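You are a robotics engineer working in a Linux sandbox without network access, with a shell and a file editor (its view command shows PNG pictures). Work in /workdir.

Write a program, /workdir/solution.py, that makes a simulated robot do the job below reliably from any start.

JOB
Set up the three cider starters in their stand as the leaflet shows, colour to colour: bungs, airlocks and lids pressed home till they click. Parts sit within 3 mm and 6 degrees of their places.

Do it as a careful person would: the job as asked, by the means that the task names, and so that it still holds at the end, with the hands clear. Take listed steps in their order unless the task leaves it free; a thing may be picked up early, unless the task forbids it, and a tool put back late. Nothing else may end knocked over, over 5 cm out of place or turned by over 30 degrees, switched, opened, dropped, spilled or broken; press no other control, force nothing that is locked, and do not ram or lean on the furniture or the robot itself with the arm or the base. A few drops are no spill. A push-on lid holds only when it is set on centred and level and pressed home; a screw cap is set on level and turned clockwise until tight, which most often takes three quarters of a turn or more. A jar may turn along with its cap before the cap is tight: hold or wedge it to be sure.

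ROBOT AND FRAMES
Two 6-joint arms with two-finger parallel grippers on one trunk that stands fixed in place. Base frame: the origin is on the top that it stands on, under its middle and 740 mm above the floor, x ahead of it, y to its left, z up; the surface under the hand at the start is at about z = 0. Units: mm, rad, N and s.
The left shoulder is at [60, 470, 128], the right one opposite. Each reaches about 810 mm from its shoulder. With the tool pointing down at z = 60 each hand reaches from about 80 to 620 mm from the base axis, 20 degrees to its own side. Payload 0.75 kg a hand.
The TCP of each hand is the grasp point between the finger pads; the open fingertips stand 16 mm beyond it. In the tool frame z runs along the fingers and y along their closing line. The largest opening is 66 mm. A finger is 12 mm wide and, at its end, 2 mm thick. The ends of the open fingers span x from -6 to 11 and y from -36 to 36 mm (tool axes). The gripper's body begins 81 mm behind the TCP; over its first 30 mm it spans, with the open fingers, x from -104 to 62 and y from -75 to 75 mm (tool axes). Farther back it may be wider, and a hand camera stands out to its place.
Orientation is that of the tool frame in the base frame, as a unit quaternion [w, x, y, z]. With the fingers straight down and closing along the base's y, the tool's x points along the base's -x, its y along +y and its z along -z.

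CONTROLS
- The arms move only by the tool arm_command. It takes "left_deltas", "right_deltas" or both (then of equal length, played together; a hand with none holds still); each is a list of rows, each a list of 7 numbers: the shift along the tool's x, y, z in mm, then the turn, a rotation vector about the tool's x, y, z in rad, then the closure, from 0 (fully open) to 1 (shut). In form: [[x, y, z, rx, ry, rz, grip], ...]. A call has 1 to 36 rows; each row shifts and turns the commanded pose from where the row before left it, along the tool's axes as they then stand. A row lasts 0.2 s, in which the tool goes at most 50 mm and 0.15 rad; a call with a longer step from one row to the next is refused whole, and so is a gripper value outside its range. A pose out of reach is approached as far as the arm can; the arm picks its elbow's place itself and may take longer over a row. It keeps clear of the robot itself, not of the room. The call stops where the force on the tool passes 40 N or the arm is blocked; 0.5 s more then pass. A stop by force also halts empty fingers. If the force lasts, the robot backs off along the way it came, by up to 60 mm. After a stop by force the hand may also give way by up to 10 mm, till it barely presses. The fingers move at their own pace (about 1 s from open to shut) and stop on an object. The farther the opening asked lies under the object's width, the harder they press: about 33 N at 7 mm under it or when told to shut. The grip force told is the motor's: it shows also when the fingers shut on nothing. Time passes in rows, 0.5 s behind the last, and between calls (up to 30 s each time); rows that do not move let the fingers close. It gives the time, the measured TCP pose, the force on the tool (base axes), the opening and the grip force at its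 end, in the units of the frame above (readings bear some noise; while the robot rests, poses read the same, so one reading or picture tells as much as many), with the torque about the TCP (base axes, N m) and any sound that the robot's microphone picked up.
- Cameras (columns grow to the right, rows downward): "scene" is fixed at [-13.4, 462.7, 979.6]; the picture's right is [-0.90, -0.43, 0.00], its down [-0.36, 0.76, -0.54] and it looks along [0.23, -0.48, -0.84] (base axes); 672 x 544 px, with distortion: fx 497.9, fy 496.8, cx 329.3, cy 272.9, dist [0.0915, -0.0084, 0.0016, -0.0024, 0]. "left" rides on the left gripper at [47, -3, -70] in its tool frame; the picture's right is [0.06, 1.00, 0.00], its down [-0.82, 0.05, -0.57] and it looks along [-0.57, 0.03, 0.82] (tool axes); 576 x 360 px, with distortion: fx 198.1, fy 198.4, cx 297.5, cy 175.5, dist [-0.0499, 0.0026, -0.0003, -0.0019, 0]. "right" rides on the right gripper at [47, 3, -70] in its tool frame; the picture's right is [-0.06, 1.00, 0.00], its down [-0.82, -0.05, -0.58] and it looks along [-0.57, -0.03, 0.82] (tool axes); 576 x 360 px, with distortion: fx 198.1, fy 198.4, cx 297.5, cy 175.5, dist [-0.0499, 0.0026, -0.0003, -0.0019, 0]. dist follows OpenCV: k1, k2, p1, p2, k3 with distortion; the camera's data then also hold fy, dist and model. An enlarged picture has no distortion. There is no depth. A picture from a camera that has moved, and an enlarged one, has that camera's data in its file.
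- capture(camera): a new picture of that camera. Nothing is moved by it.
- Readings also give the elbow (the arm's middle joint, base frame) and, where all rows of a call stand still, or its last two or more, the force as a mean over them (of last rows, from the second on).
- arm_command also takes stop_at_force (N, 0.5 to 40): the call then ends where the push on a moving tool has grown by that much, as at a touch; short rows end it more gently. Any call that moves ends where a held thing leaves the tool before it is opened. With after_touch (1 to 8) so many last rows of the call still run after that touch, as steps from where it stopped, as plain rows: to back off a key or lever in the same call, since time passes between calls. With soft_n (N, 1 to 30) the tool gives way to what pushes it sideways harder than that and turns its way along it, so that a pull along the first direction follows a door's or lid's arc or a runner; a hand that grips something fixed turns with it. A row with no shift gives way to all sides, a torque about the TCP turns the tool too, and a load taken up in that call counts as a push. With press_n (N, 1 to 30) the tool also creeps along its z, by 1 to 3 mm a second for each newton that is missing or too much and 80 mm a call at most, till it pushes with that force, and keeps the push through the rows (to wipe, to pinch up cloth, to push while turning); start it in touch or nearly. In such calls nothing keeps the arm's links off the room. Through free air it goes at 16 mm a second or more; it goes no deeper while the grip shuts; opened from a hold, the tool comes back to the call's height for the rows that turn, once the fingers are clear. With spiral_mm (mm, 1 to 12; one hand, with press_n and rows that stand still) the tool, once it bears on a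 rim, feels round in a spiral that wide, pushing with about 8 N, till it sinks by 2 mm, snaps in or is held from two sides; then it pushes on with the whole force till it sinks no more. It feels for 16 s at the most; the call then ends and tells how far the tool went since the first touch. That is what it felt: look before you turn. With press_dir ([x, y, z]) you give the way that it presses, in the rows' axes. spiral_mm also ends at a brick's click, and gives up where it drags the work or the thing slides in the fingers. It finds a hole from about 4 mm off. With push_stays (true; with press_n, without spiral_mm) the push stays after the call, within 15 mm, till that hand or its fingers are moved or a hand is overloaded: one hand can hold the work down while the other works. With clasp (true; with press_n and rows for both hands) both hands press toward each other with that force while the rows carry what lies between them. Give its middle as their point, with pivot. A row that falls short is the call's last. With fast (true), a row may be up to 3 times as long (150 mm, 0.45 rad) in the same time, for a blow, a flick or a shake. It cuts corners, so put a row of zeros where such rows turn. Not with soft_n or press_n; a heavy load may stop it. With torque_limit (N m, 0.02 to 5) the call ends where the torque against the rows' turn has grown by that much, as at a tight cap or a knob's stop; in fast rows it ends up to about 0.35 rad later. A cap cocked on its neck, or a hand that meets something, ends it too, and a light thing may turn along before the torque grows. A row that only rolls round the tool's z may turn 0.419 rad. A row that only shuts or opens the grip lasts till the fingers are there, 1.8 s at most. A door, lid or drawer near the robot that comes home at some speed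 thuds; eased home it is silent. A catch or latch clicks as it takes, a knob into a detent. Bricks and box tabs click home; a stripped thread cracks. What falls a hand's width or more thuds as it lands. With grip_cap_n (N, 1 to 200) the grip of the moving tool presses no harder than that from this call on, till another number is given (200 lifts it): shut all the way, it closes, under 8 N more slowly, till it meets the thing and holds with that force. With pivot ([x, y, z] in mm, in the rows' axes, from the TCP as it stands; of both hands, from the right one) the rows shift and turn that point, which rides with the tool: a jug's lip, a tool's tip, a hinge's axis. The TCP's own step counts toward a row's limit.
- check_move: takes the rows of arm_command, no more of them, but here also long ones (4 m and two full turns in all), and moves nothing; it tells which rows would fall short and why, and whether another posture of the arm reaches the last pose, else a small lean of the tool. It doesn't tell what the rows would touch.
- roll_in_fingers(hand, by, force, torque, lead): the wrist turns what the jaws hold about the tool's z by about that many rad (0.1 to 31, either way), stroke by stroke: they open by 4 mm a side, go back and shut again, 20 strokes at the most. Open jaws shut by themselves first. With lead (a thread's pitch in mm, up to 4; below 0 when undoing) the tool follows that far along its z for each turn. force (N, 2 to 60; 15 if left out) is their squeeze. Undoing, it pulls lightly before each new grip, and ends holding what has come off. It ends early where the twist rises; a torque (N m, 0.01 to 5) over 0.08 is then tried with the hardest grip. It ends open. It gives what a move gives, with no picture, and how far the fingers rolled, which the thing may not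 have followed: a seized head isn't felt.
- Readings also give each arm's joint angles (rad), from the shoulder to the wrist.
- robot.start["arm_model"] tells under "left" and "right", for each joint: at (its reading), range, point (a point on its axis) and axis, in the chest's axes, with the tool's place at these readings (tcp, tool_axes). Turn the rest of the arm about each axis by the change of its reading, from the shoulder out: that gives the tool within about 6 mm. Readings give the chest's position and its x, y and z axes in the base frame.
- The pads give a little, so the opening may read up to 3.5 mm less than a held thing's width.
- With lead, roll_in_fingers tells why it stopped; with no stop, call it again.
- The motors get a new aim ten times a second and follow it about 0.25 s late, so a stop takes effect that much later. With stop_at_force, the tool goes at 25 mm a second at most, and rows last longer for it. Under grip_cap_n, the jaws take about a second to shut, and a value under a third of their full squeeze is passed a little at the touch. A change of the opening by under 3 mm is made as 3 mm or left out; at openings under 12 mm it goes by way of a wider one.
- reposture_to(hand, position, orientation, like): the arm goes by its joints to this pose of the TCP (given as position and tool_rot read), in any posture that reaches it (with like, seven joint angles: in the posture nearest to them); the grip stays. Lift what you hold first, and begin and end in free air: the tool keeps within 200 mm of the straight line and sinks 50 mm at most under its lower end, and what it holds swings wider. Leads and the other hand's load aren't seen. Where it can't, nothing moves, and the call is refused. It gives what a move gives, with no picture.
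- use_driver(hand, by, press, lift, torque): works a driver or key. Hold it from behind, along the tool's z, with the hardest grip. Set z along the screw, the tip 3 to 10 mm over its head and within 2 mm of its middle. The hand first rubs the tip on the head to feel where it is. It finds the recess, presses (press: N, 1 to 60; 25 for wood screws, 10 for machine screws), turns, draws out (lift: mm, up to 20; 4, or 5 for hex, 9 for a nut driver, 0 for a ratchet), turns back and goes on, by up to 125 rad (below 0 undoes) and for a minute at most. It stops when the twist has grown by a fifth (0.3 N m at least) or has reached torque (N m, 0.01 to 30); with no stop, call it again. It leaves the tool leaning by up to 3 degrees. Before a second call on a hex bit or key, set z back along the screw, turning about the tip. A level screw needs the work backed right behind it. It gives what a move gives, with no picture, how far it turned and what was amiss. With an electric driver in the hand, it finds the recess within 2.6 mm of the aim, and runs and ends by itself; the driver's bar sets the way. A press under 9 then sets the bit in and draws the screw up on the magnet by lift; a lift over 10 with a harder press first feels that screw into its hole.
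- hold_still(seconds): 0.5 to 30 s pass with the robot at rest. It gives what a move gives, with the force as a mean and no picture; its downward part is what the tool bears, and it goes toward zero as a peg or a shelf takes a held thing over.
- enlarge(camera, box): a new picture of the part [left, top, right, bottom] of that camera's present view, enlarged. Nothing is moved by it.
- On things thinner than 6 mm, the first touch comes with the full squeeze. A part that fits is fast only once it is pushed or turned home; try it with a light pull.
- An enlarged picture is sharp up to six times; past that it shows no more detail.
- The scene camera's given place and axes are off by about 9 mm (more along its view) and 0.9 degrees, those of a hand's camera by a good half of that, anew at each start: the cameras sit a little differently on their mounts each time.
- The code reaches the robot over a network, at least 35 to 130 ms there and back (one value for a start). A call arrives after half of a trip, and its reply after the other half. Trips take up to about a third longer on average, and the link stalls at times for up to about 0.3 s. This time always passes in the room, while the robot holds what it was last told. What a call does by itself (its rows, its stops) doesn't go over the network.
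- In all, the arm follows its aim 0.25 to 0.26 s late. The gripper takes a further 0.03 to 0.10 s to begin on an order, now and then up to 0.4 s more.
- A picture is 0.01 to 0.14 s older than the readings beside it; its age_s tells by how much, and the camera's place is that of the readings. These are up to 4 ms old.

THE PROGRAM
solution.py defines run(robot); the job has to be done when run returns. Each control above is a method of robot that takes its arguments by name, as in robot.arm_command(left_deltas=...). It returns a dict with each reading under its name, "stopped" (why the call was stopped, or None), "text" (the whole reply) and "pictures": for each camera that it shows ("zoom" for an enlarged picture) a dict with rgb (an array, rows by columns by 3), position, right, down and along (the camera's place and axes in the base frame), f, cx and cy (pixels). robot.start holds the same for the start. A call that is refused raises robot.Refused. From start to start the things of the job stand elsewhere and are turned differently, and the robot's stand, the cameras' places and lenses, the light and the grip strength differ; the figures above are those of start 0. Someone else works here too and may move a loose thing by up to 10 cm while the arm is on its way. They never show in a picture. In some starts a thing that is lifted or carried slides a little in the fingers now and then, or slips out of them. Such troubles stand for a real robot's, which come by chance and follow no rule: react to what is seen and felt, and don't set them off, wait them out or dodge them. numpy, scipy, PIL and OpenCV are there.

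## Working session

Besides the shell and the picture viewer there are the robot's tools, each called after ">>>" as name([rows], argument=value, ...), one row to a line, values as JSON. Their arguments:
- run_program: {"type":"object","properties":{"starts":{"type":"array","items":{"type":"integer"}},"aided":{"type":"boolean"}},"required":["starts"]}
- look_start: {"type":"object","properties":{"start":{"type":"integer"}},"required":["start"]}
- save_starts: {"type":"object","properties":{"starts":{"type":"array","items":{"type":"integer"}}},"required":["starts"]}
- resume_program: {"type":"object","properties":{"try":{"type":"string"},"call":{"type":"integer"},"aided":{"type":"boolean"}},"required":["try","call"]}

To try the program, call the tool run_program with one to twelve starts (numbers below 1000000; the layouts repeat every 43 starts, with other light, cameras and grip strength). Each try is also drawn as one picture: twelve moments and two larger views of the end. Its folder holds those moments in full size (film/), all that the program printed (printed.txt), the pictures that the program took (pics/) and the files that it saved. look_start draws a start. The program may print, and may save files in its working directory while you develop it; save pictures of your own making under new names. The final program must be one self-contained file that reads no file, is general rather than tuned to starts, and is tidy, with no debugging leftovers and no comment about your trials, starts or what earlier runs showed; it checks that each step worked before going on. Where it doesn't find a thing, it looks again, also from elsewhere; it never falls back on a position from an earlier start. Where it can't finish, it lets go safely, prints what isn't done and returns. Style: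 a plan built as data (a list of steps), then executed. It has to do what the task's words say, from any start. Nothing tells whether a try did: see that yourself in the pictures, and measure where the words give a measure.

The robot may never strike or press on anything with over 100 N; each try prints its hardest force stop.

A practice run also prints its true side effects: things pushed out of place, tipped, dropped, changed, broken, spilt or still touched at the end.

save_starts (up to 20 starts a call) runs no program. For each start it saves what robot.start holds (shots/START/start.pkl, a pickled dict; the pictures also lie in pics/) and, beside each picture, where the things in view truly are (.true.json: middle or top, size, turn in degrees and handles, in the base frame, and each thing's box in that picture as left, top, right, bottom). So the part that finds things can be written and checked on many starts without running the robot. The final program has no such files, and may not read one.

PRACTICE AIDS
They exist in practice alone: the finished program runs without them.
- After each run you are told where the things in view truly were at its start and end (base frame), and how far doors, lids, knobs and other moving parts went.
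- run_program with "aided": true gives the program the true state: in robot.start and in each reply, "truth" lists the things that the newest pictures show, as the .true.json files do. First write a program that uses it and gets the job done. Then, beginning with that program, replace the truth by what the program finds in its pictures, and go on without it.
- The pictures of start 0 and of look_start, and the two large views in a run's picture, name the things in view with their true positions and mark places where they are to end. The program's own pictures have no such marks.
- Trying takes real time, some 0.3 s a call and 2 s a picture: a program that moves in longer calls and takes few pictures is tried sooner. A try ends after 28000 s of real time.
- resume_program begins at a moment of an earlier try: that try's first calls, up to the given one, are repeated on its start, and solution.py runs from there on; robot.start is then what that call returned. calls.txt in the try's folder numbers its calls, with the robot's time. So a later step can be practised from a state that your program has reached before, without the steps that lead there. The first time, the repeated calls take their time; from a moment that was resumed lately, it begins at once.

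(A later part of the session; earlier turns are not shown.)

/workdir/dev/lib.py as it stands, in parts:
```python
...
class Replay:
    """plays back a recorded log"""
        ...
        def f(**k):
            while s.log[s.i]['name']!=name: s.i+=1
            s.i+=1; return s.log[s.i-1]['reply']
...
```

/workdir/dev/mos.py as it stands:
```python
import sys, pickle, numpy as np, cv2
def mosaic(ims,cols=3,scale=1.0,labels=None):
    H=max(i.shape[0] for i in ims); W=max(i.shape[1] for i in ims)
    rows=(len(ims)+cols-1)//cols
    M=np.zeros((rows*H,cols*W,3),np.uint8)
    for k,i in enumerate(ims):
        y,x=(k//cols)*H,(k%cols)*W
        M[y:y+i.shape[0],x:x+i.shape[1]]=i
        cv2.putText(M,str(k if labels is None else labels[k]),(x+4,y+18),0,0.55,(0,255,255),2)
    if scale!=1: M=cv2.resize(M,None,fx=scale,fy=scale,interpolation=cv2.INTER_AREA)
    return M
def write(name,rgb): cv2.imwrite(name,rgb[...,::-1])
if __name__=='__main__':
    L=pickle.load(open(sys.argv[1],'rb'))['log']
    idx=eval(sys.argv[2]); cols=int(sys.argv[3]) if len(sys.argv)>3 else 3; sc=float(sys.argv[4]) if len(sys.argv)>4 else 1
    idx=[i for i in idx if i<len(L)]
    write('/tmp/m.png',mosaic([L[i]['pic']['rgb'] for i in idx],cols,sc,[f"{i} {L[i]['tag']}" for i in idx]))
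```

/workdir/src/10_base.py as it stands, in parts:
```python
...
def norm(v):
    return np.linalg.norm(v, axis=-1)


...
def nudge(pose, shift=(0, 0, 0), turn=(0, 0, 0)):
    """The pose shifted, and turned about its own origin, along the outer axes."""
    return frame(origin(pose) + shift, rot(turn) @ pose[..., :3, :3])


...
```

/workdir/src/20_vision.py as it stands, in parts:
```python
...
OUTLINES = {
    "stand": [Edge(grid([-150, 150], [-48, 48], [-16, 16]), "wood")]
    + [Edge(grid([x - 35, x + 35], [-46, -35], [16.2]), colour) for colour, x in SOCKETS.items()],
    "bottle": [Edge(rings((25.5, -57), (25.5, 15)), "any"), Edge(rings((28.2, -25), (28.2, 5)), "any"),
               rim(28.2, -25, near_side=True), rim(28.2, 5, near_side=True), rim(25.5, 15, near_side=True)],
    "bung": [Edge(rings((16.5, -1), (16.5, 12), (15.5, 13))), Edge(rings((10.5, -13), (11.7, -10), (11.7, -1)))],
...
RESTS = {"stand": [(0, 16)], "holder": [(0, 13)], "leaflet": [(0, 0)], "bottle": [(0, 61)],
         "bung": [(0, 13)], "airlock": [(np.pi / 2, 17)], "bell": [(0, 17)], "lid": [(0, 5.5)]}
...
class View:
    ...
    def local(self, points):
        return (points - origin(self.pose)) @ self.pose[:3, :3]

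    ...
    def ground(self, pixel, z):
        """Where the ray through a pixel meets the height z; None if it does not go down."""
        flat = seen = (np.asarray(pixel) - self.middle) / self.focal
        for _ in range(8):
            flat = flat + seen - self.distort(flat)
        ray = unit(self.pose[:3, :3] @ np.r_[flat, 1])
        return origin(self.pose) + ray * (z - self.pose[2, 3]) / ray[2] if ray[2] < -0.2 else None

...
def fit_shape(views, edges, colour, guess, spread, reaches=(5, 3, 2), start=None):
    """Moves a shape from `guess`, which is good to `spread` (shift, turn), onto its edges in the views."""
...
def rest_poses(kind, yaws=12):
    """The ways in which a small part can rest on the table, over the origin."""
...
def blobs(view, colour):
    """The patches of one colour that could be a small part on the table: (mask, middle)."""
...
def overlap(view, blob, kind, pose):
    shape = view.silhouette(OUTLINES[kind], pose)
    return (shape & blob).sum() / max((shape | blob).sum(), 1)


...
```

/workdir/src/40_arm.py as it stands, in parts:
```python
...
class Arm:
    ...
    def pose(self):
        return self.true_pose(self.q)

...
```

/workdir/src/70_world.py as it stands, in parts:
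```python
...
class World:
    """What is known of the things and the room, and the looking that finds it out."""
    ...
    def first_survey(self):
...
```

View /tmp/m.png

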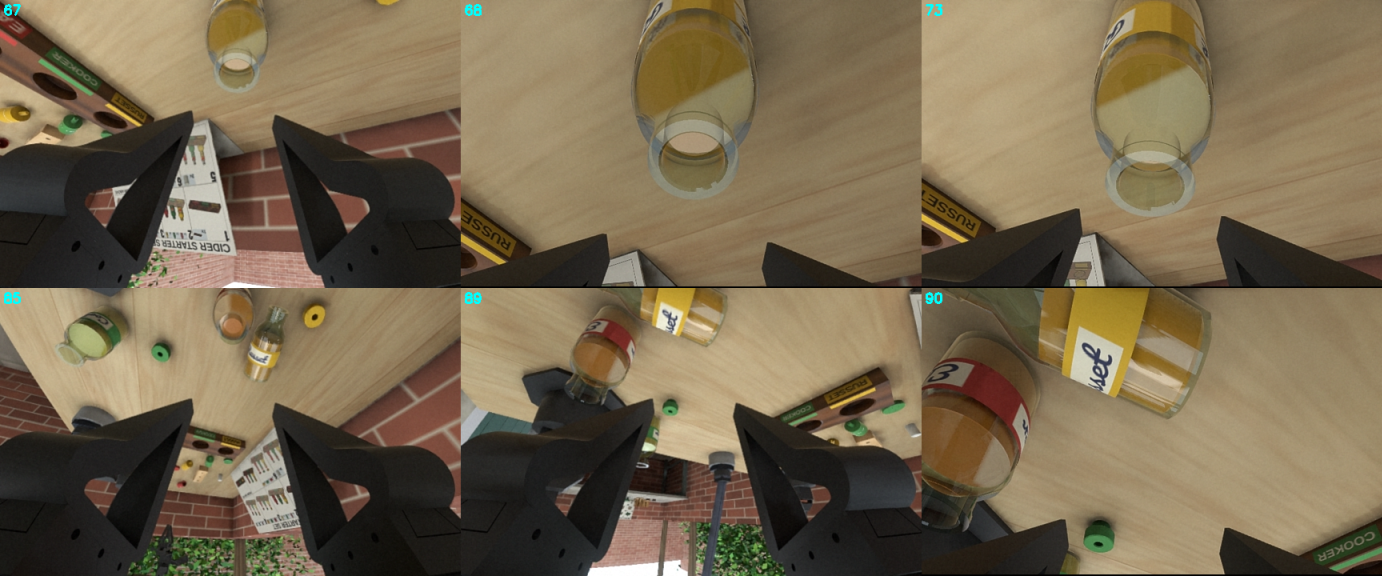

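```bash
cd /workdir && cat > dev/t6.py <<'EOF'
exec(open('/workdir/dev/lib.py').read())
R=Replay('runs/018_start5'); R.log=R.log[:70]; w=World(R)
keep={}
f0=w.find_parts
w.find_parts=lambda v,x:(keep.update(v=v),f0(v,x))[1]
w.first_survey(); V=keep['v']; ims=[];lab=[]
for i,v in enumerate(V):
    for blob,mid in blobs(v,'green'):
        p=v.ground(mid,10)
        if min(norm(p[:2]-[234,-38]),norm(p[:2]-[529,469]))<40:
            out=[]
            for kind in('bung','lid'):
                g=nudge(rest_poses(kind)[0],v.ground(mid,RESTS[kind][0][1])*[1,1,0]); f=fit_shape([v],OUTLINES[kind],'green',g,[10,10,1.5,.01,.01,.3],(4,3,2))
                out.append('%s ov %.2f sup %.2f z %.0f'%(kind,overlap(v,blob,kind,f.pose),f.support,f.pose[2,3]))
            print(i,p.round(),'range %.0f'%norm(v.local(p)),out)
            x,y=np.clip(mid.astype(int),30,v.size-30); ims.append(cv2.resize(v.rgb[y-30:y+30,x-30:x+30],None,fx=4,fy=4)); lab.append(str(i))
write('/tmp/m.png',mosaic(ims,6,1,lab))
EOF
python3 dev/t6.py; grep -h "see_held.*bung" runs/018_start*/trace.txt | cut -c1-150 | head -24
```

```text
0 [235. -34.  10.] range 509 ['bung ov 0.77 sup 0.62 z 13', 'lid ov 0.81 sup 1.00 z 5']
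0 [534. 474.  10.] range 397 ['bung ov 0.88 sup 1.00 z 13', 'lid ov 0.74 sup 0.88 z 5']
1 [533. 474.  10.] range 448 ['bung ov 0.83 sup 1.00 z 13', 'lid ov 0.70 sup 0.92 z 5']
2 [532. 477.  10.] range 435 ['bung ov 0.84 sup 1.00 z 13', 'lid ov 0.71 sup 1.00 z 5']
3 [233. -37.  10.] range 426 ['bung ov 0.85 sup 0.60 z 13', 'lid ov 0.80 sup 1.00 z 5']
4 [235. -38.  10.] range 379 ['bung ov 0.86 sup 0.96 z 13', 'lid ov 0.80 sup 1.00 z 5']
5 [236. -38.  10.] range 416 ['bung ov 0.86 sup 1.00 z 13', 'lid ov 0.82 sup 1.00 z 6']
6 [235. -38.  10.] range 429 ['bung ov 0.86 sup 1.00 z 13', 'lid ov 0.80 sup 1.00 z 6']
7 [534. 471.  10.] range 406 ['bung ov 0.90 sup 1.00 z 13', 'lid ov 0.74 sup 0.61 z 5']
8 [532. 480.  10.] range 413 ['bung ov 0.42 sup 1.00 z 13', 'lid ov 0.33 sup 0.00 z 6']
9 [235. -42.  10.] range 451 ['bung ov 0.85 sup 0.49 z 13', 'lid ov 0.84 sup 1.00 z 5']
13 [235. -38.  10.] range 351 ['bung ov 0.92 sup 1.00 z 13', 'lid ov 0.79 sup 1.00 z 5']
14 [236. -38.  10.] range 380 ['bung ov 0.89 sup 1.00 z 13', 'lid ov 0.83 sup 1.00 z 6']
15 [236. -38.  10.] range 393 ['bung ov 0.92 sup 0.90 z 13', 'lid ov 0.80 sup 1.00 z 6']
16 [234. -43.  10.] range 554 ['bung ov 0.61 sup 0.92 z 13', 'lid ov 0.71 sup 1.00 z 5']
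 193 t 247   see_held yellow bung sup 0.50/0.74 w 30.2 dG [-0.1  0.3  1.1] [ 0. -6. -0.] est-true [-0.4  0.7  0.1] tilt 6/0 true [478. -74.  69.]
 197 t 253   see_held yellow bung sup 0.50/0.74 w 30.2 dG [ 0.1 -0.   0.2] [-0. -1.  0.] est-true [1.  1.2 0.5] tilt 2/5 true [380.  44. 197.]
 350 t 400   see_held green bung sup 0.54/0.72 w 30.2 dG [-1.5  0.2  3.7] [ 1. -7. -0.] est-true [2.  3.1 0.5] tilt 7/0 true [142. 337.  68.]
 354 t 406   see_held green bung sup 0.52/0.74 w 30.2 dG [-0. -0.  0.] [-0. -0.  0.] est-true [ 0.5  3.5 -1. ] tilt 1/6 true [175.  77.  67.]
 379 t 437   see_held green bung sup 0.68/0.68 w 30.2 dG [-0.9  0.4  1.1] [ 0.  0. -0.] est-true [0.2 1.8 1.3] tilt 1/0 true [175.  76.  66.]
 383 t 441   see_held green bung sup 0.65/0.65 w 30.2 dG [ 0.  -0.1 -0.1] [-0.  0.  0.] est-true [0.8 1.  0.2] tilt 0/1 true [384. -53. 190.]
 538 t 587   see_held red bung sup 0.65/0.65 w 30.5 dG [ 0.2 -0.1  0.3] [-2. -0. -0.] est-true [-0.3  0.9  1.1] tilt 3/0 true [480.  77.  69.]
 543 t 602   see_held red bung sup 0.68/0.68 w 30.5 dG [-0.2  0.3  0.5] [0. 2. 0.] est-true [-0.4 -1.6  1.7] tilt 2/2 true [178.  81.  68.]
 571 t 634   see_held red bung sup 0.90/0.90 w 30.0 dG [-1.   0.3  1.1] [ -1. -11.  -0.] est-true [1.2 2.5 0.8] tilt 11/0 true [175.  82.  65.]
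 575 t 640   see_held red bung sup 0.90/0.90 w 30.0 dG [-0.   0.1 -0. ] [-1. -1. -0.] est-true [ 1.5  1.6 -0.4] tilt 1/11 true [ 384. -147.  189.]
 185 t 231   see_held yellow bung sup 0.88/0.88 w 30.4 dG [-0.4  0.2  1.3] [ -2. -10.  -0.] est-true [ 1.5 -0.4  0.1] tilt 10/0 true [290. 276.  68.]
 189 t 236   see_held yellow bung sup 0.71/0.71 w 30.4 dG [-0.2  0.   0.1] [-0. -3. -0.] est-true [ 0.8 -1.2 -1.1] tilt 3/10 true [115.  85. 186.]
 345 t 374   see_held green bung sup 0.63/0.63 w 30.2 dG [-0.7  0.4  0.5] [ 1.  0. -0.] est-true [ 1.  -0.4 -0. ] tilt 1/1 true [266. 190.  66.]
 349 t 378   see_held green bung sup 0.45/0.76 w 30.2 dG [-1.4 -0.1  2.4] [ -1. -10.   0.] est-true [ 1.1 -2.8 -1.4] tilt 10/1 true [213.  85. 187.]
 355 t 386   see_held green bung sup 0.84/0.84 w 30.2 dG [ 0. -0. -0.] [-0. -0.  0.] est-true [-1.8 -1.7 -2.5] tilt 0/10 true [214.  87. 188.]
 480 t 510   see_held red bung sup 0.67/0.67 w 29.7 dG [-0.8  0.1  1. ] [ 0.  0. -0.] est-true [ 0.8 -0.2  0.1] tilt 0/0 true [402. 284.  69.]
 484 t 514   see_held red bung sup 0.67/0.67 w 29.7 dG [-0.1  0.1  0.1] [ 0. -0. -0.] est-true [ 1.7 -0.6  0.4] tilt 0/0 true [305.  87. 187.]
 983 t2525   see_held yellow bung sup 0.84/0.84 w 30.2 dG [-0.8  0.1  1.2] [-1. -8. -0.] est-true [ 1.5 -0.8 -0.5] tilt 9/0 true [324. 400.  68.]
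 987 t2530   see_held yellow bung sup 0.63/0.63 w 30.2 dG [-0.2  0.   0.1] [-1. -2. -0.] est-true [ 1.7 -1.   0.1] tilt 3/8 true [378. 181. 190.]
1209 t2787   see_held red bung sup 0.59/0.61 w 30.4 dG [-0.3 -0.4  1.4] [-3. -3.  1.] est-true [-1.6 -0.5  0.5] tilt 5/1 true [470. 411.  65.]
1213 t2795   see_held red bung sup 0.53/0.70 w 30.4 dG [ 0.2 -0.1 -0.1] [-1. -1.  1.] est-true [ 0.5 -1.3  1.4] tilt 2/4 true [377. -10. 186.]
```

View /tmp/m.png

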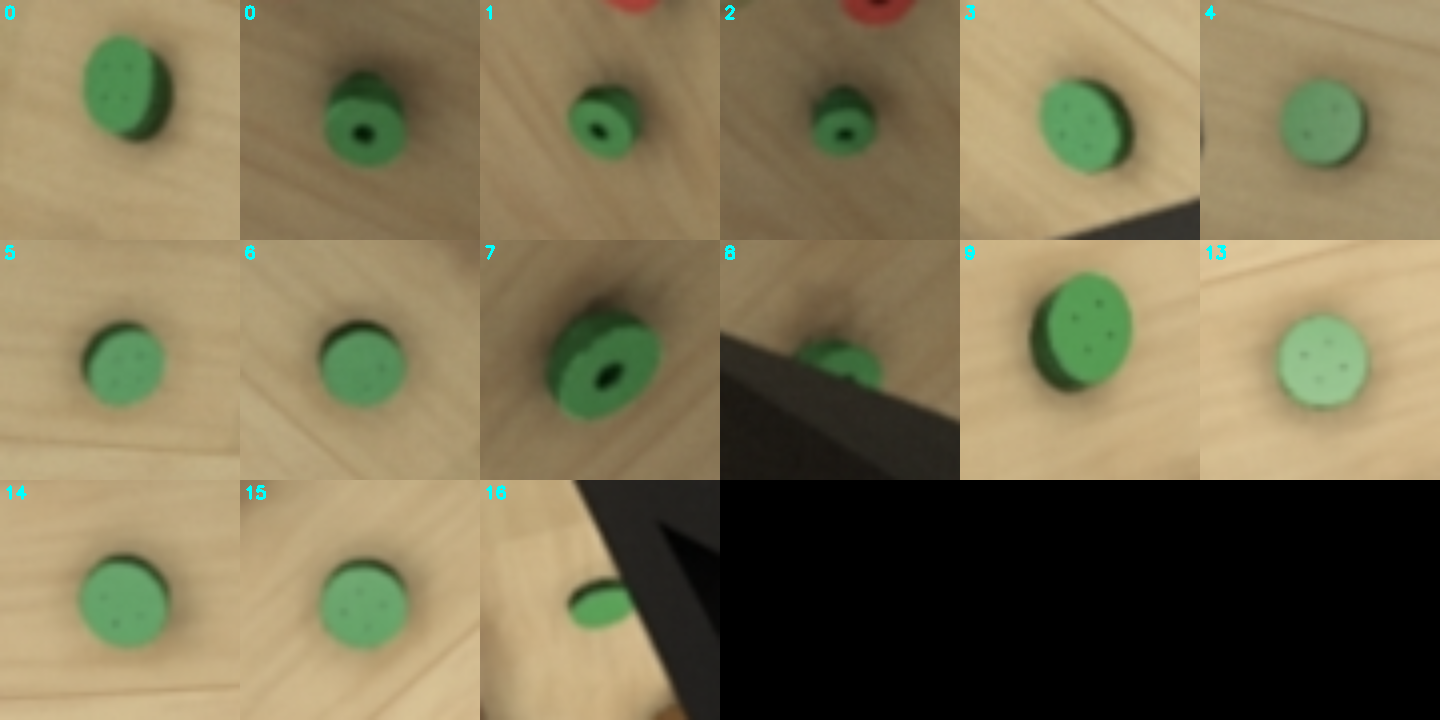

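```bash
cd /workdir && wc -l src/*.py dev/*.py && cat build.sh
```

```text
   135 src/10_base.py
   439 src/20_vision.py
    65 src/30_kin.py
   214 src/40_arm.py
    72 src/50_calib.py
    59 src/60_room.py
   245 src/70_world.py
   206 src/80_plan.py
   258 src/90_job.py
    46 dev/base.py
    24 dev/cal1.py
    45 dev/cal2.py
    29 dev/cal3.py
    29 dev/e1.py
    42 dev/e10.py
    34 dev/e2.py
    17 dev/e3.py
    27 dev/e4.py
    19 dev/e5.py
     5 dev/e6.py
    25 dev/e7.py
    38 dev/e8.py
    23 dev/e9.py
    53 dev/fr.py
    71 dev/full.py
    56 dev/lib.py
    17 dev/mos.py
    45 dev/opt_survey.py
    35 dev/rec.py
     6 dev/show.py
    59 dev/simplan.py
    60 dev/t2.py
    17 dev/t3.py
     8 dev/t4.py
    24 dev/t5.py
    17 dev/t6.py
   105 dev/v0.py
    66 dev/x.py
  2735 total
#!/bin/bash
# ./build.sh -> final; ./build.sh dev/x.py -> with dev recorder and x.py
cd /workdir; if [ $# -gt 0 ]; then cat src/*.py dev/rec.py "$@" > solution.py; else cat src/*.py > solution.py; fi
python3 -m py_compile solution.py && rm -rf __pycache__
```

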